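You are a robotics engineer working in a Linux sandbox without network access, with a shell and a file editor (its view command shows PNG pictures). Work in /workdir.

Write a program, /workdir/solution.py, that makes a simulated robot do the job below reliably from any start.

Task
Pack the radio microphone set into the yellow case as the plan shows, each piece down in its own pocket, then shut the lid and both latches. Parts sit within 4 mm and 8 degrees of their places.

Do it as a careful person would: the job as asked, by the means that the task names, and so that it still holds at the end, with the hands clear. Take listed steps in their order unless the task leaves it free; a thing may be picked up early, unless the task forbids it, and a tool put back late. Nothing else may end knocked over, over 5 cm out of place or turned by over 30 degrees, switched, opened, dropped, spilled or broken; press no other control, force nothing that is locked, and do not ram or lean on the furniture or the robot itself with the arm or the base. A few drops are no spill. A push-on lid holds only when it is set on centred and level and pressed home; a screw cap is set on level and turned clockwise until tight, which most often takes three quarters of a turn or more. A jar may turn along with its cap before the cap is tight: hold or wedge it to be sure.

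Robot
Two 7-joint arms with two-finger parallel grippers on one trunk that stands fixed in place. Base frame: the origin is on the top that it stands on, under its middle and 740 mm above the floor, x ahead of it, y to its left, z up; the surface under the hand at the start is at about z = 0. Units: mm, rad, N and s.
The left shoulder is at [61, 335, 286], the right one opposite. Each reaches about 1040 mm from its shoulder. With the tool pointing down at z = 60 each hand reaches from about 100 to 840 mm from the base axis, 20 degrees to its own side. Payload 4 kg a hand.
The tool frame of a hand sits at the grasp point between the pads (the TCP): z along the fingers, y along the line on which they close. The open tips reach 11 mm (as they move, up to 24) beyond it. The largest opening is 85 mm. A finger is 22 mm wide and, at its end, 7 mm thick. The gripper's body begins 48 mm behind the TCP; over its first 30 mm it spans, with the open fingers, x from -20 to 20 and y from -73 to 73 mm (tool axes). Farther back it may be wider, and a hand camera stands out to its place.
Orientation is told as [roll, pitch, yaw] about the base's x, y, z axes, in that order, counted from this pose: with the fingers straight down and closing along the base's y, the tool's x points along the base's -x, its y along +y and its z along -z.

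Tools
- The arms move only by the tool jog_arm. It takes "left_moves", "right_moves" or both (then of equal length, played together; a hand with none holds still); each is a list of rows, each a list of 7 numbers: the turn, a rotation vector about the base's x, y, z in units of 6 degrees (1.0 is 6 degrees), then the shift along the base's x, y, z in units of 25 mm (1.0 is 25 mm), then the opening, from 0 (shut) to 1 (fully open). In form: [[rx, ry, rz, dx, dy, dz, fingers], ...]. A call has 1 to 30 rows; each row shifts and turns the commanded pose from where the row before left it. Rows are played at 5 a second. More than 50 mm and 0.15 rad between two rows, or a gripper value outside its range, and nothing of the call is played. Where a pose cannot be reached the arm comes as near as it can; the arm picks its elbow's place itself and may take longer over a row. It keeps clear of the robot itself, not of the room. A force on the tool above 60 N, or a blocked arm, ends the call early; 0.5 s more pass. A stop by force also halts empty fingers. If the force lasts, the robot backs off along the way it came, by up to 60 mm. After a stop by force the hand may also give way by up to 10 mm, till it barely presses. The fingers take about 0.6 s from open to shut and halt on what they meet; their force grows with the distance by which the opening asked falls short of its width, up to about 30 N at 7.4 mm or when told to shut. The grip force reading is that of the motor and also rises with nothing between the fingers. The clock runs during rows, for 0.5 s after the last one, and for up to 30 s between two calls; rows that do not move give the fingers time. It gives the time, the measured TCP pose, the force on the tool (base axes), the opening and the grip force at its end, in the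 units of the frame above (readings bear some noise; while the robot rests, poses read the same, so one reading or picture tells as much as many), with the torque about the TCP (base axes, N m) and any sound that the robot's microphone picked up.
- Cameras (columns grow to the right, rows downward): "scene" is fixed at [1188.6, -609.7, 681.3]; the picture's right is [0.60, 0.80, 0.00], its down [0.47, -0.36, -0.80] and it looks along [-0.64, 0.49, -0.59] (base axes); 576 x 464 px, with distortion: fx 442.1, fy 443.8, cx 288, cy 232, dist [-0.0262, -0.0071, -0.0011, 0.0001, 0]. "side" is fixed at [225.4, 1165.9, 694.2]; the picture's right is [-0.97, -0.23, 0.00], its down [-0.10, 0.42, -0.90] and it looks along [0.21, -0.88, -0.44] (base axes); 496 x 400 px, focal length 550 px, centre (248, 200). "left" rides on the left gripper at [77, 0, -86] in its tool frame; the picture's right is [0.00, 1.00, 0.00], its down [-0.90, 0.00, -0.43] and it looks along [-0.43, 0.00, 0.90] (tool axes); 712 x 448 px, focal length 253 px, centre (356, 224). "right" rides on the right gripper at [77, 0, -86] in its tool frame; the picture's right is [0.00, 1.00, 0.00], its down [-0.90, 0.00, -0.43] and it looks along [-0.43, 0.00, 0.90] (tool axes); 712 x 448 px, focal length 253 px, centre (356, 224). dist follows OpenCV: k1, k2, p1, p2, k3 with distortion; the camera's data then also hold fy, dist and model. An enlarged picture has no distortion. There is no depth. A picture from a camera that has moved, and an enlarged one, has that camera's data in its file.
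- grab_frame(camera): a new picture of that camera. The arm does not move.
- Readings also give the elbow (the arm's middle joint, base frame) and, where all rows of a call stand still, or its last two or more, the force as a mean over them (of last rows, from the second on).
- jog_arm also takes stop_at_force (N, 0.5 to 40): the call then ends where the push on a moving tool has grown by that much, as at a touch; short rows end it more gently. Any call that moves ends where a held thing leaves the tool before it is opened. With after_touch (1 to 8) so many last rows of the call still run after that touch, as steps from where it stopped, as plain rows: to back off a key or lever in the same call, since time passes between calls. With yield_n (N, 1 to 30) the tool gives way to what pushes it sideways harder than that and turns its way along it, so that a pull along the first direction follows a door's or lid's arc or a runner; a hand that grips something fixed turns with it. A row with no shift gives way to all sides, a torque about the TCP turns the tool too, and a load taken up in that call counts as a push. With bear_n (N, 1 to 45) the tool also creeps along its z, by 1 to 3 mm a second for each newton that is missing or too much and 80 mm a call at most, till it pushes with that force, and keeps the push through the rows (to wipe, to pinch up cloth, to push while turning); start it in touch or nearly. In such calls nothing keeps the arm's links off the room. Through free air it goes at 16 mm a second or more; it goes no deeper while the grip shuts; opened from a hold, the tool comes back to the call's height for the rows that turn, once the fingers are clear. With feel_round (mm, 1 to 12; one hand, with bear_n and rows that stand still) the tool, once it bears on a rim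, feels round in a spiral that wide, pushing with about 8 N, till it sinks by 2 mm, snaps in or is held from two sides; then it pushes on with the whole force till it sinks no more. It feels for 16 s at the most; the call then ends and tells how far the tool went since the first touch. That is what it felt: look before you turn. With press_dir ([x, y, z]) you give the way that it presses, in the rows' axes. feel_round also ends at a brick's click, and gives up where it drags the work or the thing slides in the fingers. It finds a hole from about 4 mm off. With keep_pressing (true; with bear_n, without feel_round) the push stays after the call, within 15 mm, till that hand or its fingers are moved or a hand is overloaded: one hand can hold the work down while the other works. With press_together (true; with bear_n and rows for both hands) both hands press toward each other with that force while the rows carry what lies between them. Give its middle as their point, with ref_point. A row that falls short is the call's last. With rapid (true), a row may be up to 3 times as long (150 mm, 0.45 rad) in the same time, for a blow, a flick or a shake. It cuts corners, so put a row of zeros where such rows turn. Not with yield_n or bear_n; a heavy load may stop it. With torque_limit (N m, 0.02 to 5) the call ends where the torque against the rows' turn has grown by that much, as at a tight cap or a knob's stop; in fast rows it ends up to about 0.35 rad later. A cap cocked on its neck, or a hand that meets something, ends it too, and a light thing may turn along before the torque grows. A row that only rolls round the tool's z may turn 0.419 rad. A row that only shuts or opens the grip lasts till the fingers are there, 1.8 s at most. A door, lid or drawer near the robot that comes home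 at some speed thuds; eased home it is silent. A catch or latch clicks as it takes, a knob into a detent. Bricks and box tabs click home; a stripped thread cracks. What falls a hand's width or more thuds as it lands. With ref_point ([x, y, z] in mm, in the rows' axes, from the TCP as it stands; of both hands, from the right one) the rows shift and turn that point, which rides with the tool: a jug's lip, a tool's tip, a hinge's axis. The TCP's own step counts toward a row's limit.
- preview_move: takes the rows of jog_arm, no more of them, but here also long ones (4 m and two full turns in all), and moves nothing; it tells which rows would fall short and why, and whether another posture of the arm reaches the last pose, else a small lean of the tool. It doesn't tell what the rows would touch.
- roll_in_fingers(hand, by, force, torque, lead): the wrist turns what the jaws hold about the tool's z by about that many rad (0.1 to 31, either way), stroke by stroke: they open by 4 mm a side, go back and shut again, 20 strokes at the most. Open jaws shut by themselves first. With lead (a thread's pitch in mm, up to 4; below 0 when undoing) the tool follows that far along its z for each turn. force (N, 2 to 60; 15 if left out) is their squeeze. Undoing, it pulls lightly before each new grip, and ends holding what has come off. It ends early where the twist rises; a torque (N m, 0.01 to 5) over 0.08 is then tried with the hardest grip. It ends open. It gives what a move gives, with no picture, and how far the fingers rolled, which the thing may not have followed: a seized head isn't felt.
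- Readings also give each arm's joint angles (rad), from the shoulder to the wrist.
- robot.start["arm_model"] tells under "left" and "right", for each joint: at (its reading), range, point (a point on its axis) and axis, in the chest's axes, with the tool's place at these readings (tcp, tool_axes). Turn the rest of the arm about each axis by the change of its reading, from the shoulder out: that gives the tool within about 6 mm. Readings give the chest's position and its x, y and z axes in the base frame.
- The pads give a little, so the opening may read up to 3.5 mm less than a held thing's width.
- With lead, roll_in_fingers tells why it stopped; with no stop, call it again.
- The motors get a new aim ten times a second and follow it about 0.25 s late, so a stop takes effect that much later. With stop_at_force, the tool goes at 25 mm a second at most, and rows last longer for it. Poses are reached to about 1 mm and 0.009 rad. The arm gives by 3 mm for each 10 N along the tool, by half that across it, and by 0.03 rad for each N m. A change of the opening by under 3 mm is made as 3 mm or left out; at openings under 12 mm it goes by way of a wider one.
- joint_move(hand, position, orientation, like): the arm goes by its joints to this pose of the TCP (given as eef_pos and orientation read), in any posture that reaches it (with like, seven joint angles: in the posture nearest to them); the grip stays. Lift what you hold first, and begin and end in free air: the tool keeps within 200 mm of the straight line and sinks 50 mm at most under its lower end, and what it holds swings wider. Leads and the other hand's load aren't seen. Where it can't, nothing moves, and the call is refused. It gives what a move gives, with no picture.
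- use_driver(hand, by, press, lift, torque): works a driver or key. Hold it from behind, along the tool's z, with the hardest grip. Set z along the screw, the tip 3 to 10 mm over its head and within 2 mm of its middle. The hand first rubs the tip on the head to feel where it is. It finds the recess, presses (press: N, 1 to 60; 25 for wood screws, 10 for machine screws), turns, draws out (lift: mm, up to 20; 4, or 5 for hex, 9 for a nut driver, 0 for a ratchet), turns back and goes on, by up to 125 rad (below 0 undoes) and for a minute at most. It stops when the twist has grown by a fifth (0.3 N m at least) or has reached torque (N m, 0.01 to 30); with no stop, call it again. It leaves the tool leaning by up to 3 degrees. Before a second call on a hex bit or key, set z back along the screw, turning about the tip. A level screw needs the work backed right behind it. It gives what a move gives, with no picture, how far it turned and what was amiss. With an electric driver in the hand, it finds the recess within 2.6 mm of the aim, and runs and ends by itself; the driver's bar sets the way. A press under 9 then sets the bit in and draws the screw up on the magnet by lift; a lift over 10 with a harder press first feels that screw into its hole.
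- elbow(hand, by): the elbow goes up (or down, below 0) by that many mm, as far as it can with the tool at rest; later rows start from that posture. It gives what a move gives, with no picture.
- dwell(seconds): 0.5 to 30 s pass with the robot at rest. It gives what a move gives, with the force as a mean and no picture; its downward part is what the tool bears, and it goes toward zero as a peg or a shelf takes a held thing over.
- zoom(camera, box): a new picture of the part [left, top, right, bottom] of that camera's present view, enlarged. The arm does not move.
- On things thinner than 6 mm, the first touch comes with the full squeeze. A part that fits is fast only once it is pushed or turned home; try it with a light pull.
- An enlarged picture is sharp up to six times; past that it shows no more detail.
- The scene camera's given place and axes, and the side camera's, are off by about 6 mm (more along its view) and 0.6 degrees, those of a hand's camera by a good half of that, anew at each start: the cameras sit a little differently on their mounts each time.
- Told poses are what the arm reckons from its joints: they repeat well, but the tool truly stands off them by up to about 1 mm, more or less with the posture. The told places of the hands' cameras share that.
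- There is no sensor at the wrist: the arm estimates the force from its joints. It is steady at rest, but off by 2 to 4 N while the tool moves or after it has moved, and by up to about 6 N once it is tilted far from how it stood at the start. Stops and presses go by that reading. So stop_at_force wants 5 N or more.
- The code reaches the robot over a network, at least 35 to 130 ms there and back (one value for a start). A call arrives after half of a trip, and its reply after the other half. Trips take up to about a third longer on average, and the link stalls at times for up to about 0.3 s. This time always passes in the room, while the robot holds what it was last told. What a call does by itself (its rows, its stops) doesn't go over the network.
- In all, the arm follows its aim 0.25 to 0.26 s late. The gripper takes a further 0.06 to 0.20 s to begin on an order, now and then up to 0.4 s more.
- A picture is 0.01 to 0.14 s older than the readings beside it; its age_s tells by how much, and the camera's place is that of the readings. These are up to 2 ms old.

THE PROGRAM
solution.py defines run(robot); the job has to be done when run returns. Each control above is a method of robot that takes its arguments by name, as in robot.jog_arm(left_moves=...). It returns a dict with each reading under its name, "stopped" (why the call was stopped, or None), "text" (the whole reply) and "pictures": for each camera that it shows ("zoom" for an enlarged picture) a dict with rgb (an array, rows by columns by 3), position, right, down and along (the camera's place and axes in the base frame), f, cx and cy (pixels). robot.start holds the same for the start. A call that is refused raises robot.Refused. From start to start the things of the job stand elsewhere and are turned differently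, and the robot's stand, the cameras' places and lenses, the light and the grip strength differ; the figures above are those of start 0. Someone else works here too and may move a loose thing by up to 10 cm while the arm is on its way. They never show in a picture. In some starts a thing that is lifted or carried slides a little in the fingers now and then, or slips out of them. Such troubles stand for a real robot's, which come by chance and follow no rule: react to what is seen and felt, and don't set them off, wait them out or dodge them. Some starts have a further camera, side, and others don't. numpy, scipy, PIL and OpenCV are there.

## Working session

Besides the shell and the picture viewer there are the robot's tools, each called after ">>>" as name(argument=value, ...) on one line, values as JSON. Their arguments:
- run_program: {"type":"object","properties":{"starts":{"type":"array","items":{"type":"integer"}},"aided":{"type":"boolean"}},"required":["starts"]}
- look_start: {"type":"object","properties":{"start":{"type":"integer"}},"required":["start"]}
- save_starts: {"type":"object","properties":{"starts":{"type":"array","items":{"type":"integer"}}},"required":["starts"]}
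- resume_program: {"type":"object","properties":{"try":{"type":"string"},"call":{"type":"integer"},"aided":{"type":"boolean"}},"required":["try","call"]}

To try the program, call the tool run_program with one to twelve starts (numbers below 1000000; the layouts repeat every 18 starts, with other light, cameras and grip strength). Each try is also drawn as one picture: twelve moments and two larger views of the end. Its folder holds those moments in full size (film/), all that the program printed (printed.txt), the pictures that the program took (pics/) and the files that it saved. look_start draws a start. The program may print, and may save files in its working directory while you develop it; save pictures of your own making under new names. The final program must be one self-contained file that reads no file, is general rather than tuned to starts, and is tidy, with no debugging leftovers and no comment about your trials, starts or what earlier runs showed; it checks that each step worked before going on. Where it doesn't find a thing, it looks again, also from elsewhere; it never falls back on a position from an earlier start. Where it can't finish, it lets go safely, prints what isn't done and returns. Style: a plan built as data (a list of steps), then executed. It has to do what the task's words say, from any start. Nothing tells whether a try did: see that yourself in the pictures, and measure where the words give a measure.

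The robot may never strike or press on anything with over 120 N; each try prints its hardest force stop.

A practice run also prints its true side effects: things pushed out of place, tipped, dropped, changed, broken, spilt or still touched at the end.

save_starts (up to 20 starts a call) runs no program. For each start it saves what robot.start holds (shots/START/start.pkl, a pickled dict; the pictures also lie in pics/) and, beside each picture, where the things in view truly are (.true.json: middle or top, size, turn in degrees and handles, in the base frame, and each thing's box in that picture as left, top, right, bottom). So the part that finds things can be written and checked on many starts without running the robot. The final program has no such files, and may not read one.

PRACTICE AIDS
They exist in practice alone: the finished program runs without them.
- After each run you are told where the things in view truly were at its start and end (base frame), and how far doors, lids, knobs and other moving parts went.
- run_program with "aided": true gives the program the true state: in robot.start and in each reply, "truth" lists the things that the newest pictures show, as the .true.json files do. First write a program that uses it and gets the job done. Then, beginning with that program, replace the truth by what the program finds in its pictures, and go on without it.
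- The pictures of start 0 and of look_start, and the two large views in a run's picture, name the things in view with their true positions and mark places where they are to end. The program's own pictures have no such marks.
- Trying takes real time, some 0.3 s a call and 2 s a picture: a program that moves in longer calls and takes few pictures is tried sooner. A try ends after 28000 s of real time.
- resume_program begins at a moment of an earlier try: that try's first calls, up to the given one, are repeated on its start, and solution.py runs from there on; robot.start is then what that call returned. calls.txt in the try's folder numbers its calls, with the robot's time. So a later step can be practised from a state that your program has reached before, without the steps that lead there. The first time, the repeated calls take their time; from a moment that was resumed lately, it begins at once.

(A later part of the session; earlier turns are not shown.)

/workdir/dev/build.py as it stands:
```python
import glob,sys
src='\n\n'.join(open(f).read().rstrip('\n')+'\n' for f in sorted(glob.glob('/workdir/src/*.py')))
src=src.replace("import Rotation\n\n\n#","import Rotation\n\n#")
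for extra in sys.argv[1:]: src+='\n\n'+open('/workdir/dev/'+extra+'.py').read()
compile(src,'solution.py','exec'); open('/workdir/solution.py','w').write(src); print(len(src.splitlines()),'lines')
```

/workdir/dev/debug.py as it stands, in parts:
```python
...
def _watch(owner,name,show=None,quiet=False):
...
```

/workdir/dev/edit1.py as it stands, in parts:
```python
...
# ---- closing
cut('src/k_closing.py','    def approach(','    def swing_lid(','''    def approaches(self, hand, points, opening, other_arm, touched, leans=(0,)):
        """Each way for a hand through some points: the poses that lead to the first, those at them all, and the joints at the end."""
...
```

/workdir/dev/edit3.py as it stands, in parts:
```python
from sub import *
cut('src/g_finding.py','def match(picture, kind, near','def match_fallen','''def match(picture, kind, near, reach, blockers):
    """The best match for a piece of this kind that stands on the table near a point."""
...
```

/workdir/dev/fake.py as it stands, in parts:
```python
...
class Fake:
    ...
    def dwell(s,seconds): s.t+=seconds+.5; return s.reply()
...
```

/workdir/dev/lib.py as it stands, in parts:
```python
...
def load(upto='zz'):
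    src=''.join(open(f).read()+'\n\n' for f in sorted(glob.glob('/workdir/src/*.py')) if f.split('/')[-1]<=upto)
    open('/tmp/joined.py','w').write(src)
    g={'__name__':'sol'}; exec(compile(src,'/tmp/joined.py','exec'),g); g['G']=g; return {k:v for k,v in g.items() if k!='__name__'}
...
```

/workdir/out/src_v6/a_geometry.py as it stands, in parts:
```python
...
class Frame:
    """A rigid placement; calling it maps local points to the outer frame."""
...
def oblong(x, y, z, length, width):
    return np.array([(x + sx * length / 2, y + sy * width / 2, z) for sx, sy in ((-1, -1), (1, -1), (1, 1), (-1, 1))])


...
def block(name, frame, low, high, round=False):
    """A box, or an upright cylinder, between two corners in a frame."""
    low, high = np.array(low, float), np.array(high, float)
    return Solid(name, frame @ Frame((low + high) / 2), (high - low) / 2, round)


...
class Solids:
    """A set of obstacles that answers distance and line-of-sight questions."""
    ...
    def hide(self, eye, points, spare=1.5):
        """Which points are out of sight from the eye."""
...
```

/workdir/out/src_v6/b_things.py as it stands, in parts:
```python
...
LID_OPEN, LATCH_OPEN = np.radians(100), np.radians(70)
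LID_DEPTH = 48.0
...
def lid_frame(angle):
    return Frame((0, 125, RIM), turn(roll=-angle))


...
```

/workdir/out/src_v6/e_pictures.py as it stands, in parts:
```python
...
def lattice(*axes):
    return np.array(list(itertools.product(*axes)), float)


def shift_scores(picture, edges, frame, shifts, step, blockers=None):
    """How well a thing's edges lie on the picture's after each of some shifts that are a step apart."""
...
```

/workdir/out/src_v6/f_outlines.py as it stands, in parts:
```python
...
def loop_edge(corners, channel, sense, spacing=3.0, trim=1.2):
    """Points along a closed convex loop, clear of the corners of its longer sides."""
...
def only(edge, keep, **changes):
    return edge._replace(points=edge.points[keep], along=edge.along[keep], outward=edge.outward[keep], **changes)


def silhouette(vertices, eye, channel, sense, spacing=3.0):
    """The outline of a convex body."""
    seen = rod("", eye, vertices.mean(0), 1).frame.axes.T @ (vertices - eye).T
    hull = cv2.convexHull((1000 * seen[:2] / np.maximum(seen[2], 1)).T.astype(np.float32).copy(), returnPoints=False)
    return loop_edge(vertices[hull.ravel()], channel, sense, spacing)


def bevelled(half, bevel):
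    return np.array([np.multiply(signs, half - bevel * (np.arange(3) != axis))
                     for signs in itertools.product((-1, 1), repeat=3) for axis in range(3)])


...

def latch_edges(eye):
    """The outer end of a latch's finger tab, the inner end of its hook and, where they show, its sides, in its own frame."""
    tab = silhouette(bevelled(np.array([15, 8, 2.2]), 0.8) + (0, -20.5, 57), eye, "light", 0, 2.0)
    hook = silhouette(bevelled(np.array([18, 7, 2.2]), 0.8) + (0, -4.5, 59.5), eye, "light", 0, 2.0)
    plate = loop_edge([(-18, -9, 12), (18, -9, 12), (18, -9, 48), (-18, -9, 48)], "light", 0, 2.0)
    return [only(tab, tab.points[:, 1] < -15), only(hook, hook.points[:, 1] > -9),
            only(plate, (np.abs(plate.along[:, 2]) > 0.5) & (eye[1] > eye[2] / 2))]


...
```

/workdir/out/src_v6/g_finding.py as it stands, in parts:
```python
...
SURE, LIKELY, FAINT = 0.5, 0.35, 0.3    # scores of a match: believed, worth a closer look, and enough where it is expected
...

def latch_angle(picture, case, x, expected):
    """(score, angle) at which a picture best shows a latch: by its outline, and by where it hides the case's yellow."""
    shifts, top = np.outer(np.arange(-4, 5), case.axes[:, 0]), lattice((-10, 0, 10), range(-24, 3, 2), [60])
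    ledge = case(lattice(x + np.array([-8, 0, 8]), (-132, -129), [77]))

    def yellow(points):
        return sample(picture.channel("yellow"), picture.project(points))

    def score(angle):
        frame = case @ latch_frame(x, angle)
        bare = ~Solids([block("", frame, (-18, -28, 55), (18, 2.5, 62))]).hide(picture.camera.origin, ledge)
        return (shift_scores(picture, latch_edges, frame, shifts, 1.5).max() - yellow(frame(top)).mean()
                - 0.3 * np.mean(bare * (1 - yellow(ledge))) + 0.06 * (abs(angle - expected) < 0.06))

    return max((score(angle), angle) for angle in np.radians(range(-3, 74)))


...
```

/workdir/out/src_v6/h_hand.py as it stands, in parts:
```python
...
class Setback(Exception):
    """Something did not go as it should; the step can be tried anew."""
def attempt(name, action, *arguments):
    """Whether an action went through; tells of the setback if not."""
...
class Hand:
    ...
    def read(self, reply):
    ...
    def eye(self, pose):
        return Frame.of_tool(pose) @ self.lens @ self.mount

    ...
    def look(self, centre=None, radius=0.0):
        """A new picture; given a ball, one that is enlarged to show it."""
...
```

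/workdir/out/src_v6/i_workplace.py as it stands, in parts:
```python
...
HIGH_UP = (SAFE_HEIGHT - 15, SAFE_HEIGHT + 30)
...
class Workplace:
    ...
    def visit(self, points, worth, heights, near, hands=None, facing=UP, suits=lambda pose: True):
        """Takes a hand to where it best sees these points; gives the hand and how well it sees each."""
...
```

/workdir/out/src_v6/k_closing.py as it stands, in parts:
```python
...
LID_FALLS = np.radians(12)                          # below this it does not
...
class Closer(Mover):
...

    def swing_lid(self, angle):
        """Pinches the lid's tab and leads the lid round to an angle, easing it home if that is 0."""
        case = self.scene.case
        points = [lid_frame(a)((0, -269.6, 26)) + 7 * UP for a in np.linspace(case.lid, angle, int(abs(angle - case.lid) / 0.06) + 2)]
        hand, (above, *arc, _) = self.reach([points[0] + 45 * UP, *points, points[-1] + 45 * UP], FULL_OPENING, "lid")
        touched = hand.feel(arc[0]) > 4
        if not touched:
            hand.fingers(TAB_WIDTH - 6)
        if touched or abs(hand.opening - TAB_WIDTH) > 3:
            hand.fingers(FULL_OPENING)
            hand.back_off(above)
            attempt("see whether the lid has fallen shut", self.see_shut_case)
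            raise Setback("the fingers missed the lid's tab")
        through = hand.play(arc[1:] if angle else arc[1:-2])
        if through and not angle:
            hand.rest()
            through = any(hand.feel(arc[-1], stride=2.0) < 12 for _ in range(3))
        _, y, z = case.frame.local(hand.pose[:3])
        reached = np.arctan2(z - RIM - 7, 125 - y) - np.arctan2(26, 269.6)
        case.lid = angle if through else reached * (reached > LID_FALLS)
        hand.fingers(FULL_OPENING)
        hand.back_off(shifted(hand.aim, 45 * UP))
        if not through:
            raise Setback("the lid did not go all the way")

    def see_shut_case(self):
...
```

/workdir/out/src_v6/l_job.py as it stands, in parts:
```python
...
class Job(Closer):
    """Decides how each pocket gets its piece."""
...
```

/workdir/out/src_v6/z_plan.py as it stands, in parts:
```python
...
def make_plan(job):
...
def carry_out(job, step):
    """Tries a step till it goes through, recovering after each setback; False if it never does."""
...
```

```bash
cd /workdir && awk '$2>130 && $2<300' runs/044_start196/calls.txt | cut -c1-200 | tr '\n' ';' | cut -c1-5000; ls runs/044_start196/film; cat dev/watches.py
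```

```text
69 132.5 s jog_arm;70 133.6 s dwell;71 133.6 s grab_frame;72 133.8 s zoom;73 136.1 s zoom;74 138.1 s zoom;75 138.5 s zoom;76 139.2 s zoom;77 139.7 s preview_move;78 145.9 s jog_arm;79 146.9 s dwell;80 147.2 s grab_frame;81 147.4 s zoom;82 148.9 s preview_move;83 154.4 s jog_arm;84 155.5 s dwell;85 161.1 s joint_move;86 161.1 s preview_move;87 167.8 s jog_arm;88 169.5 s jog_arm;89 170.6 s dwell;90 170.6 s grab_frame;91 171.7 s jog_arm;92 172.8 s dwell;93 175.3 s jog_arm;94 176.4 s dwell;95 178.3 s jog_arm;96 179.3 s dwell;97 181.6 s jog_arm;98 181.6 s grab_frame;99 182.0 s preview_move;100 182.1 s preview_move;101 189.4 s jog_arm;102 190.7 s jog_arm;103 191.8 s dwell;104 191.8 s grab_frame;105 192.1 s preview_move;106 192.2 s preview_move;107 192.9 s jog_arm;108 194.0 s dwell;109 194.0 s grab_frame;110 195.0 s jog_arm;111 196.1 s dwell;112 201.2 s jog_arm;113 202.3 s dwell;114 203.7 s jog_arm;115 204.8 s dwell;116 206.3 s jog_arm;117 207.4 s dwell;118 207.4 s preview_move;119 208.6 s jog_arm;120 209.6 s dwell;121 209.7 s preview_move;122 214.2 s jog_arm;123 215.3 s dwell;124 220.8 s joint_move;125 221.2 s preview_move;126 227.8 s jog_arm;127 230.1 s jog_arm;128 231.2 s dwell;129 231.2 s grab_frame;130 231.9 s preview_move;131 238.7 s jog_arm;132 240.1 s jog_arm;133 241.1 s dwell;134 241.2 s zoom;135 241.3 s preview_move;136 247.8 s jog_arm;137 249.6 s jog_arm;138 250.6 s dwell;139 250.7 s grab_frame;140 250.8 s preview_move;141 253.6 s jog_arm;142 254.6 s dwell;143 254.7 s grab_frame;144 284.8 s preview_move;145 287.7 s jog_arm;146 288.8 s dwell;147 288.8 s grab_frame;148 289.8 s jog_arm;149 290.9 s dwell;150 293.4 s jog_arm;151 294.5 s dwell;152 295.6 s jog_arm;153 296.7 s dwell;154 298.4 s jog_arm;155 299.5 s dwell;156 299.6 s preview_move;
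00_0s.png
01_40s.png
02_74s.png
03_124s.png
04_178s.png
05_254s.png
06_340s.png
07_478s.png
08_666s.png
09_865s.png
10_963s.png
11_1100s.png
_watch(Workplace,'raise_hands',lambda r,s:[h.joints.round(1).tolist() for h in s.hands])
_watch(Workplace,'find_case',lambda r,s:_case(s.scene.case.frame))
_watch(Workplace,'calibrate_cameras',lambda r,s:_case(s.scene.case.frame)+str([(h.mount.origin.round(1).tolist(),np.degrees(Rotation.from_matrix(h.mount.axes).as_rotvec()).round(2).tolist()) for h in s.hands]))
_watch(_G,'calibrate',lambda r,*a:f'support {r[2].support:.2f} {r[2].count}')
_watch(Workplace,'read_plan',lambda r,s:f'{s.scene.board.origin.round()} {np.degrees(s.scene.board.yaw):.1f} '+str([(t['centre'],t['yaw']) for t in _D.truth if 'plan' in t['name']])+str(all(k is p.kinds[0] for p,k in s.wanted.items())))
_watch(Workplace,'visit',lambda r,s,*a,**k:f'{r[0].side} {r[0].aim[:3].round()} {np.degrees(r[0].aim[4:]).round()} share {r[1].mean():.2f}')
for _n in('survey','notice','identify','look_round','notice_fallen','review'): _watch(Workplace,_n,quiet=True)
_watch(_G,'match',lambda r,p,k,*a,**kw:f'  #{getattr(p,"index","")} {k.name} {r.score:.2f} {r.frame.origin.round() if r.frame else None} {_vs(k,r.frame)}' if _D.stack[-1]!='notice' else None)
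_watch(_G,'match_fallen',lambda r,p,k,near,*a:f'  FALLEN #{[q.index for q in p]} {k.name} near {near.round()} {r.score:.2f} shown {r.shown:.2f} {r.frame and r.frame.origin.round()} up {r.frame and r.frame.axes[2].round(2)} {_vs(k,r.frame)}')
_watch(Workplace,'inspect',lambda r,s,k,p:(lambda q:None if q.kind is not k or q.pocket else f'  FALLEN -> {q.kind.name} turns {q.turns} pocket {q.pocket and q.pocket.name} lean {np.degrees(np.arccos(min(1,q.frame.axes[2,2]))):.0f} {_vs(q.kind,q.frame)}')(s.scene.pieces[-1]))
def _inv(r,p,k,h):
    h=h.frame.inverse()
    d=r.frame@h.inverse()
    return f'  #{p.index} {k.name} {r.score:.2f} shown {r.shown:.2f} moved {(r.frame.origin-h.origin).round(1)} {np.degrees(Rotation.from_matrix(d.axes).as_rotvec()).round(1)} {_vs(k,p.tool@r.frame)} sq {max(h.squeeze if h.load else 0 for h in _D.job.hands)}'
_watch(_G,'see_held',_inv)
_watch(Mover,'choose',lambda r,*a,**k:r and f'{r[0].piece.kind.name} {r[0].hand.side} {r[1][-1][:3].round()} {np.degrees(r[1][-1][3:]).round()} w{r[0].grasp.width} twist {r[0].grasp.twist:.1f} tcost {r[0].target.cost:.0f} legs {len(r[1])}' or 'NONE')
for _n in('take','insert','put_away','watch_load','put_down'): _watch(Mover,_n,quiet=True)
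def _keep(r,*a,**k): _D.last=r
_watch(_G,'refine',_keep); _watch(_G,'settle',_keep)
_watch(Workplace,'see_case',lambda r,s,h,p,*a:f'  #{p.index} {r} {_D.last[1].support:.2f}/{_D.last[1].count} '+_case(s.scene.case.frame))
_watch(Workplace,'hunt_case')
_watch(Workplace,'swing_out')
_watch(Mover,'sits',lambda r,s,h,p,pc:f'  #{p.index} {r} {pc.kind.name} {_D.last.score:.2f} shown {_D.last.shown:.2f} {(s.scene.case.frame@pc.seat).local(_D.last.frame.origin).round(1)} seat-'+_vs(pc.kind,s.scene.case.frame@pc.seat))
_watch(Workplace,'track',lambda r,s,h,p,q:f'  #{p.index} {q.kind.name} {"GONE" if r is None else round(r,1)} {_D.last.score:.2f} shown {_D.last.shown:.2f} {_vs(q.kind,q.frame)}' if r is None or r>4 or np.linalg.norm(q.frame.origin[:2]-h.aim[:2])<45 else None)
_watch(Hand,'feel',lambda r,h,p,*a,**k:f'  short {r:.1f} {(h.pose-p)[:3].round(1)} F {h.force}')
_watch(Hand,'bear',lambda r,h,*a,**k:f'  BEAR {h.pose[:3].round(1)} F {h.force} {_D.text.split("first touch")[-1][:24] if "feel_round" in k else ""}')
_watch(Hand,'can',lambda r,h,p:None if r else f'  CANNOT {h.side} {_D.text[:250]}')
_watch(Hand,'fingers',lambda r,h,o:f'  {o:.0f} -> {h.opening} {_D.reply.get(h.side+"_gripper_force")}' if o<h.opening-1.5 or o<42 else None)
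for _n in('swing_lid','raise_latch','press_latch','recover','shut_latch'): _watch(Closer,_n)
_watch(Closer,'push_home',lambda r,s,h,t:f'latch {r} F {h.force} rise {h.pose[2]-t[2]:.1f} y {s.scene.case.frame.local(h.pose[:3])[1]:.1f}')
_watch(_G,'latch_angle',lambda r,p,c,x,e:f'#{p.index} {x} {r[0]:.2f} {np.degrees(r[1]):.0f}')
_watch(Workplace,'find_plan',lambda r,s:f'{s.scene.board.origin.round()} {np.degrees(s.scene.board.yaw):.1f}')
_watch(_G,'match_plan',lambda r,*a:f'  {r.score:.2f} {r.frame.origin.round()}')
_watch(Job,'check_pockets'); _watch(Job,'make_room',lambda r,*a:r)
_watch(Job,'restage',lambda r,s,p,*a,**k:f'stage {r} {p.kind.name}')
_watch(Mover,'set_down',lambda r,s,h,t:f'stage at {t.frame.origin.round()} up {t.frame.axes[2].round(1)}')
_watch(Job,'pack',quiet=True); _watch(Mover,'pat',lambda r,s,h,p:f'PAT {r} {p.kind.name}')
_watch(Closer,'see_shut_case',lambda r,s,*a:f'{_D.last[1].support:.2f} '+_case(s.scene.case.frame))
_watch(_G,'read_label',lambda r,*a:f'  {np.round(r,2)}' if _D.stack[-1]=='identify' else None)
```

```bash
cd /workdir && cat > solution.py <<'E'
def run(robot):
    print(robot.start["text"])
    print(robot.dwell(seconds=1)["text"])
    for c in ("scene","left","right"):
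        robot.grab_frame(camera=c)
E
cat src/c_arm.py
```

```text
# ---------------------------------------------------------------- arms and routes

WRIST = 310.0                                                       # from the TCP back to the wrist
JOINT_SPARE = np.array([0.15, 0.1, 0.15, 0.05, 0.15, 0.06, 0.12])   # kept from the ends of the joints' ranges
ELBOW_BEND = 0.3                                                    # the least bend of a stretched arm
LINK_RADIUS, ELBOW_BULGE = 47.0, 36.0
ROUTE_GAP, LINK_GAP = 22.0, 10.0

Route = namedtuple("Route", "poses joints")


class Arm:
    """An arm's kinematics, and how its controller follows a path of the tool."""

    def __init__(self, side, start):
        model = start["arm_model"][side]
        chest = Frame(start["chest position"], np.transpose(start["chest axes"]))
        self.at = np.array(model["at"])
        self.points = chest(model["point"])
        self.hinges = unit(np.array(model["axis"]) @ chest.axes.T)
        self.tool = chest @ Frame(model["tcp"], np.transpose(model["tool_axes"]))
        self.low, self.high = np.transpose(model["range"]) + np.outer([1, -1], JOINT_SPARE)
        self.low[3] = ELBOW_BEND
        self.skew = np.cross(np.eye(3), self.hinges[:, None])
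        self.square = self.skew @ self.skew
        self.shoulder = np.r_[self.points[0, :2], self.points[1, 2]]
        self.upper, self.fore = np.linalg.norm(np.diff(self.points[1::2], axis=0), axis=1)
        self.base = rod("arm base", self.shoulder * (1, 1, 0), self.shoulder + 50 * UP, 48)
        self.swing = np.sign(self.hinges[0, 2])                      # the first joint's sense about z
        self.twist = -np.sign(self.hinges[6] @ self.tool.axes[:, 2])  # the last joint's, with the fingers down

    def forward(self, joints):
        """The joints' points and axes, the TCP and the tool's axes."""
        change = (joints - self.at)[:, None, None]
        turns = np.eye(3) + np.sin(change) * self.skew + (1 - np.cos(change)) * self.square
        total = np.empty((8, 3, 3))
        total[0] = np.eye(3)
        for i in range(7):
            np.dot(total[i], turns[i], out=total[i + 1])
        links = np.diff(np.r_[np.zeros((1, 3)), self.points, self.tool.origin[None]], axis=0)
        points = np.cumsum(np.einsum("nij,nj->ni", total, links), axis=0)
        return points[:7], np.einsum("nij,nj->ni", total[:7], self.hinges), points[7], total[7] @ self.tool.axes

    def correction(self, joints, origin, axes):
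        """The least change of the joints toward a tool frame, the error before it, and the free motions."""
        points, hinges, tcp, now = self.forward(joints)
        off = axes @ now.T
        error = np.r_[(origin - tcp) / 300, (off - off.T)[[2, 0, 1], [1, 2, 0]] / 2]
        lever = (tcp - points) / 300
        sweep = hinges[:, [1, 2, 0]] * lever[:, [2, 0, 1]] - hinges[:, [2, 0, 1]] * lever[:, [1, 2, 0]]
        jacobian = np.r_[sweep.T, hinges.T]
        inverse = np.linalg.solve(jacobian @ jacobian.T + 3e-4 * np.eye(6), jacobian).T
        return inverse @ error, np.linalg.norm(error), np.eye(7) - inverse @ jacobian

    def follow(self, joints, poses):
        """The joint angles along closely spaced poses, or None where the arm cannot keep to them."""
        low, high = np.minimum(self.low, joints - 0.02), np.maximum(self.high, joints + 0.02)
        track = []
        for origin, axes in zip(poses[:, :3], tool_axes(poses)):
            change, error, _ = self.correction(joints, origin, axes)
            joints = joints + change
            if error > 0.2 or np.abs(change).max() > 0.35 or (joints < low).any() or (joints > high).any():
                return None
            track.append(joints)
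        return np.array(track)

    def bearing(self, pose):
        return np.arctan2(*(self.wrist(pose) - self.shoulder)[1::-1])

    def wrist(self, pose):
        return pose[:3] - WRIST * Frame.of_tool(pose).axes[:, 2]

    def elbow_up(self, poses):
        """Elbows and wrists at poses with the elbow on top, the arm's stretch, and whether the joints allow it."""
        fingers = tool_axes(poses)[:, :, 2]
        wrists = poses[:, :3] - WRIST * fingers
        stretch = np.linalg.norm(wrists - self.shoulder, axis=1)
        along = unit(wrists - self.shoulder)
        foot = (self.upper ** 2 - self.fore ** 2 + stretch ** 2) / (2 * stretch)
        rise = np.sqrt(np.maximum(self.upper ** 2 - foot ** 2, 0))
        elbows = self.shoulder + foot[:, None] * along + rise[:, None] * unit(UP - along[:, 2:] * along)
        bend = np.arccos(np.clip((unit(elbows - self.shoulder) * unit(wrists - elbows)).sum(1), -1, 1))
        nod = np.arccos(np.clip((unit(wrists - elbows) * fingers).sum(1), -1, 1))
        return elbows, wrists, stretch, (bend > self.low[3] + 0.03) & (bend < self.high[3] - 0.03) & (nod < self.high[5] - 0.02)

    def posture(self, pose):
        """The joint angles with the elbow on top for a pose, or None."""
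        bearing, frame = self.bearing(pose), Frame.of_tool(pose)
        for last in (0.0, 2.1, -2.1):
            joints = np.array([self.swing * bearing, 0.5, 0, 1.4, 0, 1.2, last])
            if np.trace(self.forward(joints)[3].T @ frame.axes) < 0.5:
                continue
            for step in range(40):
                change, error, free = self.correction(joints, frame.origin, frame.axes)
                if step < 32:
                    change = change + free @ (0.4 * np.array([self.swing * bearing - joints[0], 0, -joints[2], 0, 0, 0, 0]))
                joints = joints + change * min(1, 0.4 / max(np.abs(change).max(), 1e-9))
            joints[::2] = wrap(joints[::2])
            if error < 0.01 and (joints > self.low).all() and (joints < self.high).all():
                return joints
        return None

    def solids(self, joints, opening):
        """The whole arm as an obstacle."""
        points, _, tcp, axes = self.forward(joints)
        tool = Frame(tcp, axes)
        corners = [points[1], points[3], points[5], tool((0, 0, -100))]
        links = [rod("arm", a - 30 * unit(b - a), b + 30 * unit(b - a), 50) for a, b in zip(corners, corners[1:])]
        return [self.base, *links,
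                block("arm", tool, (-20, -opening / 2 - 14, -45), (20, opening / 2 + 14, tip_reach(opening))),
                block("arm", tool, (-22, -76, -100), (22, 76, -20)),
                block("arm", tool, (0, -52, -170), (103, 52, -76))]


class Space:
    """The room that one arm has to move in."""

    def __init__(self, arm, solids):
        self.arm = arm
        self.for_links = Solids(solids)
        self.for_hand = Solids([*solids, arm.base])

    def gaps(self, poses, spheres):
        """The clearance of spheres that ride on the tool, at each pose."""
        centres = np.einsum("nij,kj->nki", tool_axes(poses), spheres[:, :3]) + poses[:, None, :3]
        return self.for_hand.clearance(centres, spheres[:, 3])

    def link_gaps(self, elbows, wrists):
        """The links' clearance; toward the elbow each of them curves out to its own side of the hinge."""
        share = np.linspace(0, 1, 13)[:, None]
        upper = self.arm.shoulder + share[3:] * (elbows - self.arm.shoulder)[:, None]
        fore = elbows[:, None] + share * (wrists - elbows)[:, None]
        aside = ELBOW_BULGE * unit(np.cross(elbows - self.arm.shoulder, wrists - elbows))[:, None]
        return self.for_links.clearance(np.concatenate([upper, fore, upper[:, -5:] - aside, fore[:, :4] + aside], axis=1), LINK_RADIUS)

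    def arm_gaps(self, poses):
        """The links' clearance at poses with the elbow on top (below 0 where out of reach), and the stretch."""
        elbows, wrists, stretch, allowed = self.arm.elbow_up(poses)
        return np.where(allowed, self.link_gaps(elbows, wrists), -1.0), stretch

    def trace(self, joints, poses):
        """The joint angles after straight legs through poses, or None if the arm jams or its links hit something."""
        track = self.arm.follow(joints, between(poses))
        if track is None:
            return None
        points = np.array([self.arm.forward(q)[0] for q in np.r_[track[:-1:2], track[-1:]]])
        gaps = self.link_gaps(points[:, 3], points[:, 5])
        return track[-1] if gaps.min() >= min(LINK_GAP, gaps[0] - 1) else None

    def free(self, poses, spheres):
        """Whether the hand keeps well clear on the way; near the ends it may be as close as it is there."""
        way = between(poses)
        gaps = self.arm_gaps(way)[0]
        if gaps.min() < min(LINK_GAP, gaps[0] - 1):
            return False
        gaps = self.gaps(way, spheres)
        run = np.r_[0, np.cumsum(np.linalg.norm(np.diff(way[:, :3], axis=0), axis=1))]
        need = np.minimum(ROUTE_GAP, np.minimum(gaps[0] - 2 + 0.08 * run, gaps[-1] - 2 + 0.08 * (run[-1] - run)))
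        return gaps[-1] > 0 and (gaps >= need).all()

    def windings(self, joints, start, goal):
        """The goal with each yaw that the wrist can turn to from here."""
        swing = self.arm.bearing(goal) - self.arm.bearing(start)
        turns = sorted(wrap(goal[5] - start[5]) + 2 * np.pi * np.arange(-1, 2), key=abs)
        return [np.r_[goal[:5], start[5] + by] for by in turns
                if abs(joints[6] + self.arm.twist * (by - swing)) < np.pi + 0.4]

    def ways(self, start, goal, loaded, count):
        """Lists of corner poses from start to goal: plain ones first, then detours, short and low ones first."""
        def raised(pose, height, along_tool=False):
            way = unit(self.arm.wrist(pose) - pose[:3]) if along_tool else UP
            return shifted(pose, way * max(height - pose[2], 0) / way[2])

        def effort(poses):
            poses = np.array(poses)
            return np.linalg.norm(np.diff(poses[:, :3], axis=0), axis=1).sum() + loaded * 2 * poses[:, 2].max()

        top = max(start[2], goal[2])
        found = [[start, raised(start, h), raised(goal, h), goal] for h in (top, top + 50, 250, 390) if h >= top]
        dice = np.random.default_rng(0)
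        for _ in range(count):
            height = dice.uniform(min(start[2], goal[2], 200), 420)
            a, b = (raised(pose, height * dice.choice([1, 1, 0.7, 0]), dice.random() < 0.5) for pose in (start, goal))
            shares = np.sort(dice.uniform(0.1, 0.9, dice.integers(1, 3)))
            aside = dice.normal(0, 130, 2)
            vias = []
            for share, turned in zip(shares, np.sort(np.clip(shares + dice.normal(0, 0.4, len(shares)), 0, 1))):
                via = np.r_[a[:2] + share * (b[:2] - a[:2]) + aside + dice.normal(0, 70, 2), height, a[3:] + turned * (b[3:] - a[3:])]
                if not loaded:
                    via[3:5] *= dice.integers(2)
                vias.append(via)
            found.append([start, a, *vias, b, goal])
        return [[start, goal]] + sorted(found, key=effort)

    def route(self, joints, start, goal, spheres, loaded=False, detours=150, approved=lambda poses: True):
        """A clear way that the arm can follow, or None."""
        goals = self.windings(joints, start, goal)
        patience = 10
        for options in zip(*(self.ways(start, end, loaded, detours) for end in goals)):
            for poses in options:
                if self.free(poses, spheres):
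                    arrival = self.trace(joints, poses)
                    if arrival is not None and approved(poses[1:]):
                        return Route(poses[1:], arrival)
                    patience -= 1
                    if not patience:
                        return None
        return None
```

>>> resume_program(try="044_start196", call=97, aided=true)

```text
start 196: the program ran to its end; ended at 183 s after 4 calls; force stops 0; side effects: radio set hand red is still touched; picture: runs/046_start196/film.png
truly, at the start (base frame, mm): yellow case middle [427.0, -138.0, 31.0], turned 137.0 degrees; radio receiver middle [565.0, -380.0, 32.0], turned 156.0 degrees; mains adapter middle [143.0, 74.0, 28.0], turned -126.0 degrees; lapel tin middle [55.0, 217.0, 26.0], turned -110.0 degrees; red belt pack middle [215.0, 168.0, 33.0], turned 72.0 degrees; blue belt pack middle [684.0, -520.0, 33.0], turned -104.0 degrees; spare cell middle [698.0, -359.0, 29.0], turned -156.0 degrees; spare cell middle [428.0, 159.0, 29.0], turned 36.0 degrees; windshield middle [551.0, 20.0, 30.0], turned 148.0 degrees; windshield middle [147.0, -112.0, 30.0], turned -106.0 degrees; red vocal microphone middle [791.0, -272.0, 19.0], turned -42.0 degrees; blue vocal microphone middle [297.0, 249.0, 19.0], turned 140.0 degrees; yellow case lid middle [302.0, -271.0, 183.0], turned to 100.0 degrees (shut 0.0, open 100.0); yellow case right latch middle [470.0, 54.0, 23.0], turned to 70.0 degrees (shut 0.0, open 70.0); yellow case left latch middle [616.0, -83.0, 23.0], turned to 70.0 degrees (shut 0.0, open 70.0); packing plan middle [424.0, -553.0, 133.0], turned 124.0 degrees
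truly, at the end (base frame, mm): yellow case middle [427.0, -138.0, 31.0], turned 137.0 degrees; radio receiver middle [565.0, -380.0, 32.0], turned 156.0 degrees; mains adapter middle [143.0, 74.0, 28.0], turned -126.0 degrees; lapel tin middle [55.0, 217.0, 26.0], turned -110.0 degrees; red belt pack middle [215.0, 168.0, 33.0], turned 72.0 degrees; blue belt pack middle [684.0, -520.0, 33.0], turned -104.0 degrees; spare cell middle [698.0, -359.0, 29.0], turned -156.0 degrees; spare cell middle [428.0, 159.0, 29.0], turned 36.0 degrees; windshield middle [551.0, 20.0, 30.0], turned 148.0 degrees; windshield middle [147.0, -112.0, 30.0], turned -106.0 degrees; red vocal microphone middle [778.0, -264.0, 30.0], turned -41.0 degrees; blue vocal microphone middle [297.0, 249.0, 19.0], turned 140.0 degrees; yellow case left latch middle [616.0, -83.0, 23.0], turned to 70.0 degrees (shut 0.0, open 70.0); packing plan middle [424.0, -553.0, 133.0], turned 124.0 degrees; yellow case lid middle [302.0, -271.0, 183.0], turned to 100.0 degrees (shut 0.0, open 100.0); yellow case right latch middle [470.0, 54.0, 23.0], turned to 70.0 degrees (shut 0.0, open 70.0)
truly, parts that move: yellow case lid turns from 0 (shut) to 100 (open) degrees: 100 at the start, 100 to 100 on the way, 100 at the end; yellow case right latch turns from 0 (shut) to 70 (open) degrees: 70 at the start, 70 to 70 on the way, 70 at the end; yellow case left latch turns from 0 (shut) to 70 (open) degrees: 70 at the start, 70 to 70 on the way, 70 at the end
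time_s: 181.6
left_eef_pos: [778.3, -258.9, 51.8]
left_orientation: [-0.361, -0.716, -0.475]
left_contact_force: [1.9, 2.1, 0.0]
left_ft_torque: [0.11, 0.32, -0.33]
left_opening: 28.7
left_gripper_force: 24.8
left_joint angles: [0.597, 1.438, 0.03, 0.361, -0.511, 0.656, -2.836]
left_elbow: [407.9, 100.1, 342.0]
right_eef_pos: [259.7, -600.0, 385.5]
right_orientation: [0.002, 0.002, 2.21]
right_contact_force: [2.0, 0.1, -0.2]
right_ft_torque: [0.11, 0.3, 0.12]
right_opening: 85.3
right_gripper_force: 0.1
right_joint angles: [-0.916, 0.051, 0.023, 1.555, 0.0, 1.536, 0.007]
right_elbow: [69.1, -350.1, 706.0]
left joints allow a turn about the tool's z of: [6.109, -0.175]
chest position: [0.0, 0.0, 285.7]
chest axes: [[1.0, 0.0, 0.0], [0.0, 1.0, 0.0], [0.0, 0.0, 1.0]]
stops so far: 1
stopped in row 6 (left hand): the arm was blocked; the commanded pose is now the measured one
time_s: 183.1
left_eef_pos: [777.3, -258.6, 48.1]
left_orientation: [-0.361, -0.714, -0.475]
left_contact_force: [0.6, 1.8, -2.0]
left_mean force: [0.27, 1.91, -2.12]
left_ft_torque: [0.08, 0.24, -0.2]
left_opening: 28.7
left_gripper_force: 24.5
left_joint angles: [0.597, 1.438, 0.024, 0.374, -0.515, 0.648, -2.827]
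left_elbow: [407.9, 100.1, 342.0]
right_eef_pos: [259.7, -600.0, 385.5]
right_orientation: [0.002, 0.002, 2.21]
right_contact_force: [2.1, 0.1, -0.3]
right_mean force: [2.09, 0.06, -0.22]
right_ft_torque: [0.11, 0.31, 0.12]
right_opening: 85.3
right_gripper_force: 0.0
right_joint angles: [-0.916, 0.051, 0.023, 1.555, 0.0, 1.534, 0.007]
right_elbow: [69.1, -350.1, 706.0]
chest position: [0.0, 0.0, 285.7]
chest axes: [[1.0, 0.0, -0.0001], [0.0, 1.0, 0.0], [0.0001, 0.0, 1.0]]
stops so far: 1
```

View /workdir/runs/046_start196/film.png

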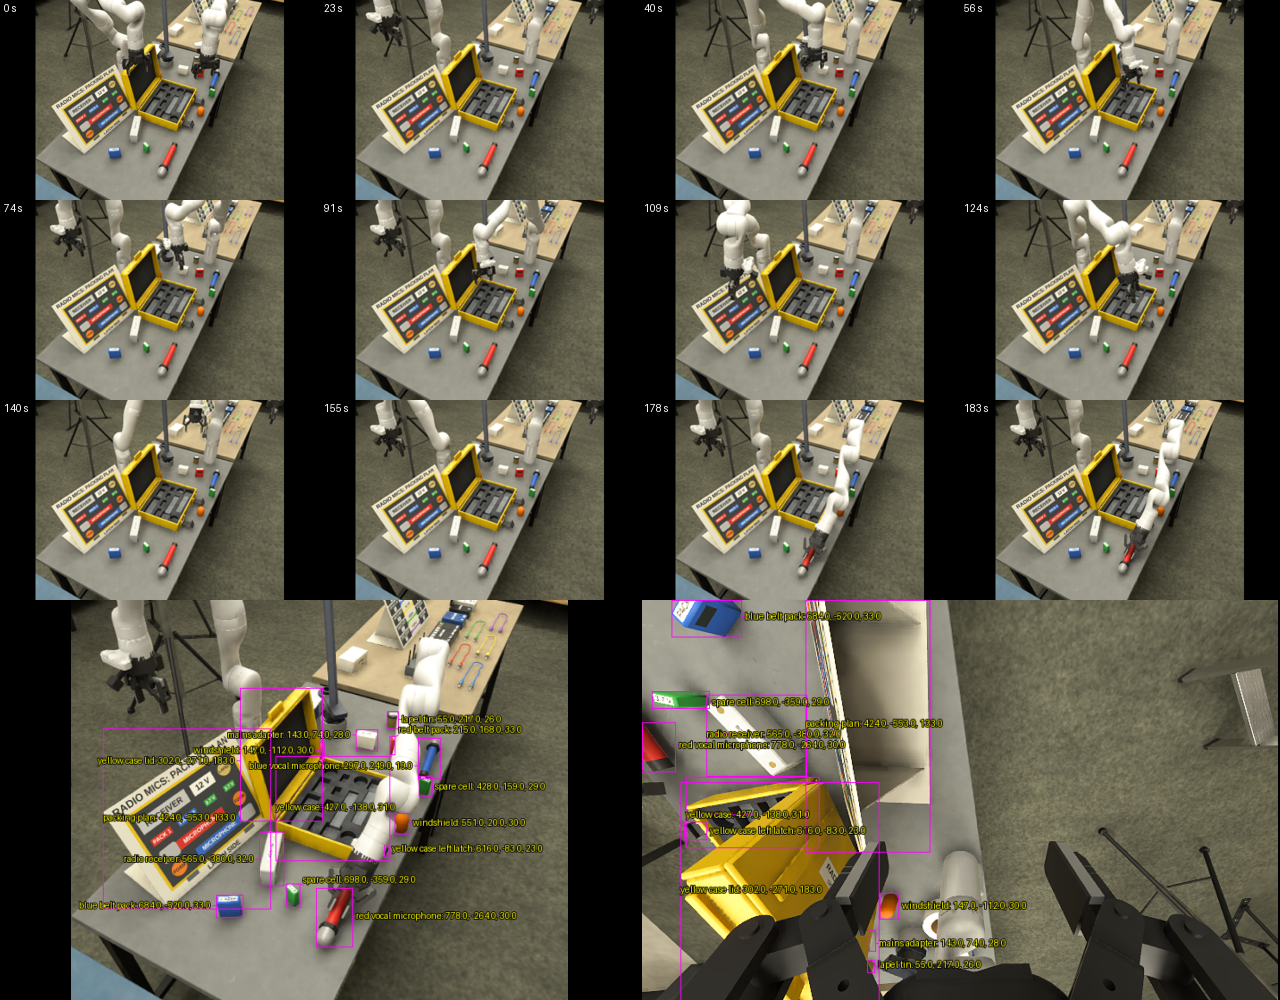

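```bash
cd /workdir && cp out/solution_v6.py solution.py; ls runs/046_start196/pics; python - <<'E'
import pickle,glob
d=pickle.load(open(sorted(glob.glob('shots/*/start.pkl'))[0],'rb'))
print(d['arm_model']['left'])
E
cat dev/lib.py | head -60
```

```text
120_scene.json
120_scene.png
121_left.json
121_left.png
122_right.json
122_right.png
{'at': [0.17925, 0.62169, -0.52255, 1.22836, 0.30037, 1.36694, 2.46126], 'range': [[-3.05433, 3.05433], [-2.19911, 2.19911], [-3.05433, 3.05433], [0.03491, 2.53073], [-3.05433, 3.05433], [-2.04204, 2.04204], [-3.05433, 3.05433]], 'point': [[60.0, 330.0, -128.3], [61.0, 335.3, 0.0], [182.7, 319.7, 171.0], [299.7, 292.9, 343.9], [454.9, 159.6, 303.6], [535.5, 94.2, 282.1], [535.3, 94.0, 114.7]], 'axis': [[0.0, 0.0, -1.0], [0.1783, 0.984, 0.0], [0.5731, -0.1038, 0.8129], [0.5537, 0.7804, -0.2907], [0.7615, -0.6157, -0.2024], [0.6286, 0.7778, -0.001], [-0.0006, -0.0008, -1.0]], 'slides': [False, False, False, False, False, False, False], 'tcp': [535.2, 93.8, -27.4], 'tool_axes': [[-1.0, -0.0006, 0.0006], [-0.0006, 1.0, -0.0008], [-0.0006, -0.0008, -1.0]]}
import glob,sys,pickle,json
def load(upto='zz'):
    src=''.join(open(f).read()+'\n\n' for f in sorted(glob.glob('/workdir/src/*.py')) if f.split('/')[-1]<=upto)
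    open('/tmp/joined.py','w').write(src)
    g={'__name__':'sol'}; exec(compile(src,'/tmp/joined.py','exec'),g); g['G']=g; return {k:v for k,v in g.items() if k!='__name__'}
NAMES={'radio receiver':'RECEIVER','mains adapter':'ADAPTER','lapel tin':'TIN','red belt pack':'RED_PACK','blue belt pack':'BLUE_PACK','spare cell':'CELL','windshield':'WINDSHIELD','red vocal microphone':'RED_MIC','blue vocal microphone':'BLUE_MIC'}
def truth(s):
    T={}
    for f in glob.glob(f'/workdir/shots/{s%18}/pics/*.true.json'):
        for t in json.load(open(f))['things']: T[(t['name'],tuple(t['centre']))]=t
    return list(T.values())
```

```bash
cd /workdir && python - <<'E'
import json,glob
f=sorted(glob.glob('shots/0/pics/*scene*.true.json'))[0]
print([t for t in json.load(open(f))['things'] if 'lid' in t['name']])

p='src/f_outlines.py'
s=open(p).read()
s=s.replace('''def latch_edges(eye):''','''def lid_edges(eye):
    """The outline of the lid with its tab, and the rim round its dark lining where that shows, in its own frame."""
    body = block("", Frame(), (-165, -250, 0), (165, 0, LID_DEPTH))
    fittings = Solids([block("", Frame(), (-130, -259, -2), (130, -251, 20)), block("", Frame(), (-40, -283, 18), (40, -251, 34))])
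    outline = silhouette(body.frame(bevelled(body.half, 3.0)), eye, "yellow", 1, 6.0)
    tab = silhouette(lattice((-35, 35), (-278, -250), (22, 30)), eye, "yellow", 1, 2.0)
    lining = loop_edge(oblong(0, -125, 0, 317, 236.5), "yellow", -1, 6.0, 6)
    return [only(outline, ~fittings.hide(eye, eye + 3 * (outline.points - eye)) & (outline.points[:, 1] < -60)),
            only(tab, ~Solids([body]).hide(eye, eye + 3 * (tab.points - eye))), only(lining, (lining.points[:, 1] < -60) & (eye[2] < -40))]


def latch_edges(eye):''')
open(p,'w').write(s)

p='src/g_finding.py'
s=open(p).read()
s=s.replace('''def latch_angle(''','''def lid_angle(picture, case):
    """(score, angle) at which a picture best shows the lid."""
    return max((shift_scores(picture, lid_edges, case @ lid_frame(angle), np.zeros((1, 3)), 3.0)[0], angle)
               for angle in np.linspace(0, LID_OPEN, 201))


def latch_angle(''')
open(p,'w').write(s)

p='src/k_closing.py'
s=open(p).read()
s=s.replace('''    def swing_lid(self, angle):''','''    def see_lid(self):
        """Sees from high up at what angle the lid stands."""
        case = self.scene.case
        points = np.concatenate([(case.frame @ lid_frame(angle))(lattice((-150, 0, 150), [-285], [26])) for angle in np.linspace(0, LID_OPEN, 6)])
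        hand, _ = self.visit(points, np.ones(len(points)), HIGH_UP, 400)
        score, angle = lid_angle(hand.look(), case.frame)
        if score < FAINT:
            raise Setback("the lid is not in sight")
        case.lid = angle * (angle > LID_FALLS)

    def swing_lid(self, angle):''')
s=s.replace('''            attempt("see whether the lid has fallen shut", self.see_shut_case)
''','''            self.see_lid()
''')
s=s.replace('''        if not through:
            raise Setback("the lid did not go all the way")''','''        if not through:
            self.see_lid()
            raise Setback("the lid did not go all the way")''')
open(p,'w').write(s)
E
sed -n 95,183p src/a_geometry.py
```

```text
[{'name': 'yellow case lid', 'centre': [254.0, -213.0, 183.0], 'handles': [[242.0, -221.0, 323.0]], 'moves': 'turns', 'axis': [0.6, -0.8, 0.0], 'pivot': [300.0, -178.0, 62.0], 'now': 100.0, 'shut_open': [0.0, 100.0], 'box': [127, 86, 234, 240]}]
    low, high = np.array(low, float), np.array(high, float)
    return Solid(name, frame @ Frame((low + high) / 2), (high - low) / 2, round)


def rod(name, a, b, radius):
    """A cylinder between two points."""
    a, b = np.array(a, float), np.array(b, float)
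    along = unit(b - a)
    across = unit(np.cross(along, np.eye(3)[np.argmin(np.abs(along))]))
    frame = Frame((a + b) / 2, np.c_[across, np.cross(along, across), along])
    return Solid(name, frame, np.array([radius, radius, np.linalg.norm(b - a) / 2]), True)


class Solids:
    """A set of obstacles that answers distance and line-of-sight questions."""

    def __init__(self, solids):
        self.solids = list(solids)
        self.centre = np.array([s.frame.origin for s in self.solids], np.float32).reshape(-1, 3)
        self.axes = np.array([s.frame.axes for s in self.solids], np.float32).reshape(-1, 3, 3)
        self.half = np.array([s.half for s in self.solids], np.float32).reshape(-1, 3)
        self.extent = np.einsum("mij,mj->mi", np.abs(self.axes), self.half)

    def clearance(self, centres, radii, far=40.0):
        """The least gap to each set of spheres (sets, spheres, 3), up to `far`."""
        points = centres.reshape(-1, 3).astype(np.float32)
        radii = np.broadcast_to(radii, centres.shape[:2]).ravel().astype(np.float32)
        x, y, z = np.ascontiguousarray(points.T)
        reach = radii + np.float32(far)
        gaps = np.full(len(points), far, np.float32)
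        for solid, centre, axes, half, extent in zip(self.solids, self.centre, self.axes, self.half, self.extent):
            near = np.flatnonzero((np.abs(z - centre[2]) - extent[2] < reach) & (np.abs(x - centre[0]) - extent[0] < reach)
                                  & (np.abs(y - centre[1]) - extent[1] < reach))
            if len(near):
                local = np.abs((points[near] - centre) @ axes)
                if solid.round:
                    local[:, :2] = np.hypot(local[:, :1], local[:, 1:2]) * np.float32([1, 0])
                over = local - half
                gap = np.linalg.norm(np.maximum(over, 0), axis=1) + np.minimum(over.max(1), 0)
                gaps[near] = np.minimum(gaps[near], gap - radii[near])
        return gaps.reshape(centres.shape[:2]).min(1)

    def hide(self, eye, points, spare=1.5):
        """Which points are out of sight from the eye."""
        start = np.einsum("mi,mij->mj", eye - self.centre, self.axes)
        way = np.einsum("ni,mij->nmj", points - eye, self.axes) + 1e-9
        one, two = (-self.half - start) / way, (self.half - start) / way
        enter, leave = np.minimum(one, two).max(2), np.maximum(one, two).min(2)
        limit = 1 - spare / np.linalg.norm(points - eye, axis=1)
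        return ((enter < leave) & (leave > 0) & (enter < limit[:, None])).any(1)


def tip_reach(opening):
    """How far the finger tips reach beyond the TCP at an opening."""
    return np.sqrt(57.5 ** 2 - (opening / 2 - 5.7) ** 2) - 33.0


def chain(a, b, radius, count):
    return np.c_[np.linspace(a, b, count), np.full(count, radius)]


def hand_spheres(opening):
    """Spheres (x, y, z, radius) in the tool frame that fill the gripper, its camera and the wrist."""
    half, tip = opening / 2, tip_reach(opening)
    crank = np.radians(33.3) - np.arcsin((half - 5.7) / 57.5)
    knuckle = np.array([0, 30.6 + 31.7 * np.cos(crank), -83.5 + 31.7 * np.sin(crank)])
    heel = np.array([0, half + 25.5, tip - 51])
    quarter = np.concatenate([
        chain((7.7, half + 3.5, tip - 3.3), (7.7, half + 3.5, tip - 35), 3.7, 8),
        chain((4, half + 7, tip - 21), (5, half + 8, tip - 33), 5.5, 3),
        chain((11, half + 9, tip - 43), heel + (11, 0, 2), 7.5, 3),
        chain(heel + (11, 3, -6), knuckle + (11, 0, 0), 8, 4),
        chain((13, half + 6, tip - 52), (13, 13, -77), 7, 4),
        chain((5, 45, -82), (5, 28, -84), 12, 2),
    ])
    fingers = np.concatenate([quarter * (sx, sy, 1, 1) for sx in (1, -1) for sy in (1, -1)])
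    tips = np.array([(0, side * (half + 3.5), tip - 3.5, 3.7) for side in (1, -1)])
    body = np.concatenate([
        chain((0, -17, -82), (0, 17, -82), 22, 3),
        chain((14, -16, -57), (14, 16, -57), 6, 5),
        chain((0, 0, -110), (0, 0, -130), 40, 2),
        chain((0, 0, -160), (0, 0, -310), 43, 7),
        chain((-40, 0, -94), (-40, 0, -112), 17, 2),
        chain((82, 0, -97), (82, 0, -97), 20, 1),
        chain((62, 0, -110), (45, 0, -120), 11, 2),
        chain((66, -34, -150), (66, 34, -150), 17, 5),
        chain((42, -32, -150), (42, 32, -150), 17, 2),
    ])
    return np.concatenate([fingers, tips, body])
```

```bash
cd /workdir && cat > dev/ex13.py <<'E'
def _lid(): return next((t['now'] for t in _D.truth if t['name']=='yellow case lid'),None)
_la=lid_angle
def lid_angle(p,c):
    r=_la(p,c); print(f'   #{p.index} score {r[0]:.2f} seen {np.degrees(r[1]):.1f} true {_lid()}'); return r
def _run(robot):
    j=Job(robot)
    for step in make_plan(j)[:6]: carry_out(j,step)
    for a in (100,93,80,62,40,20,0,100):
        print('to',a)
        if np.radians(a)!=j.scene.case.lid: attempt('swing',j.swing_lid,np.radians(a))
        keep=j.scene.case.lid
        for _ in range(2):
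            attempt('see',j.see_lid); j.scene.case.lid=keep
E
cat >> dev/watches.py <<'E'
_watch(Closer,'see_lid')
E
python dev/build.py debug ex13
```

```text
2666 lines
```

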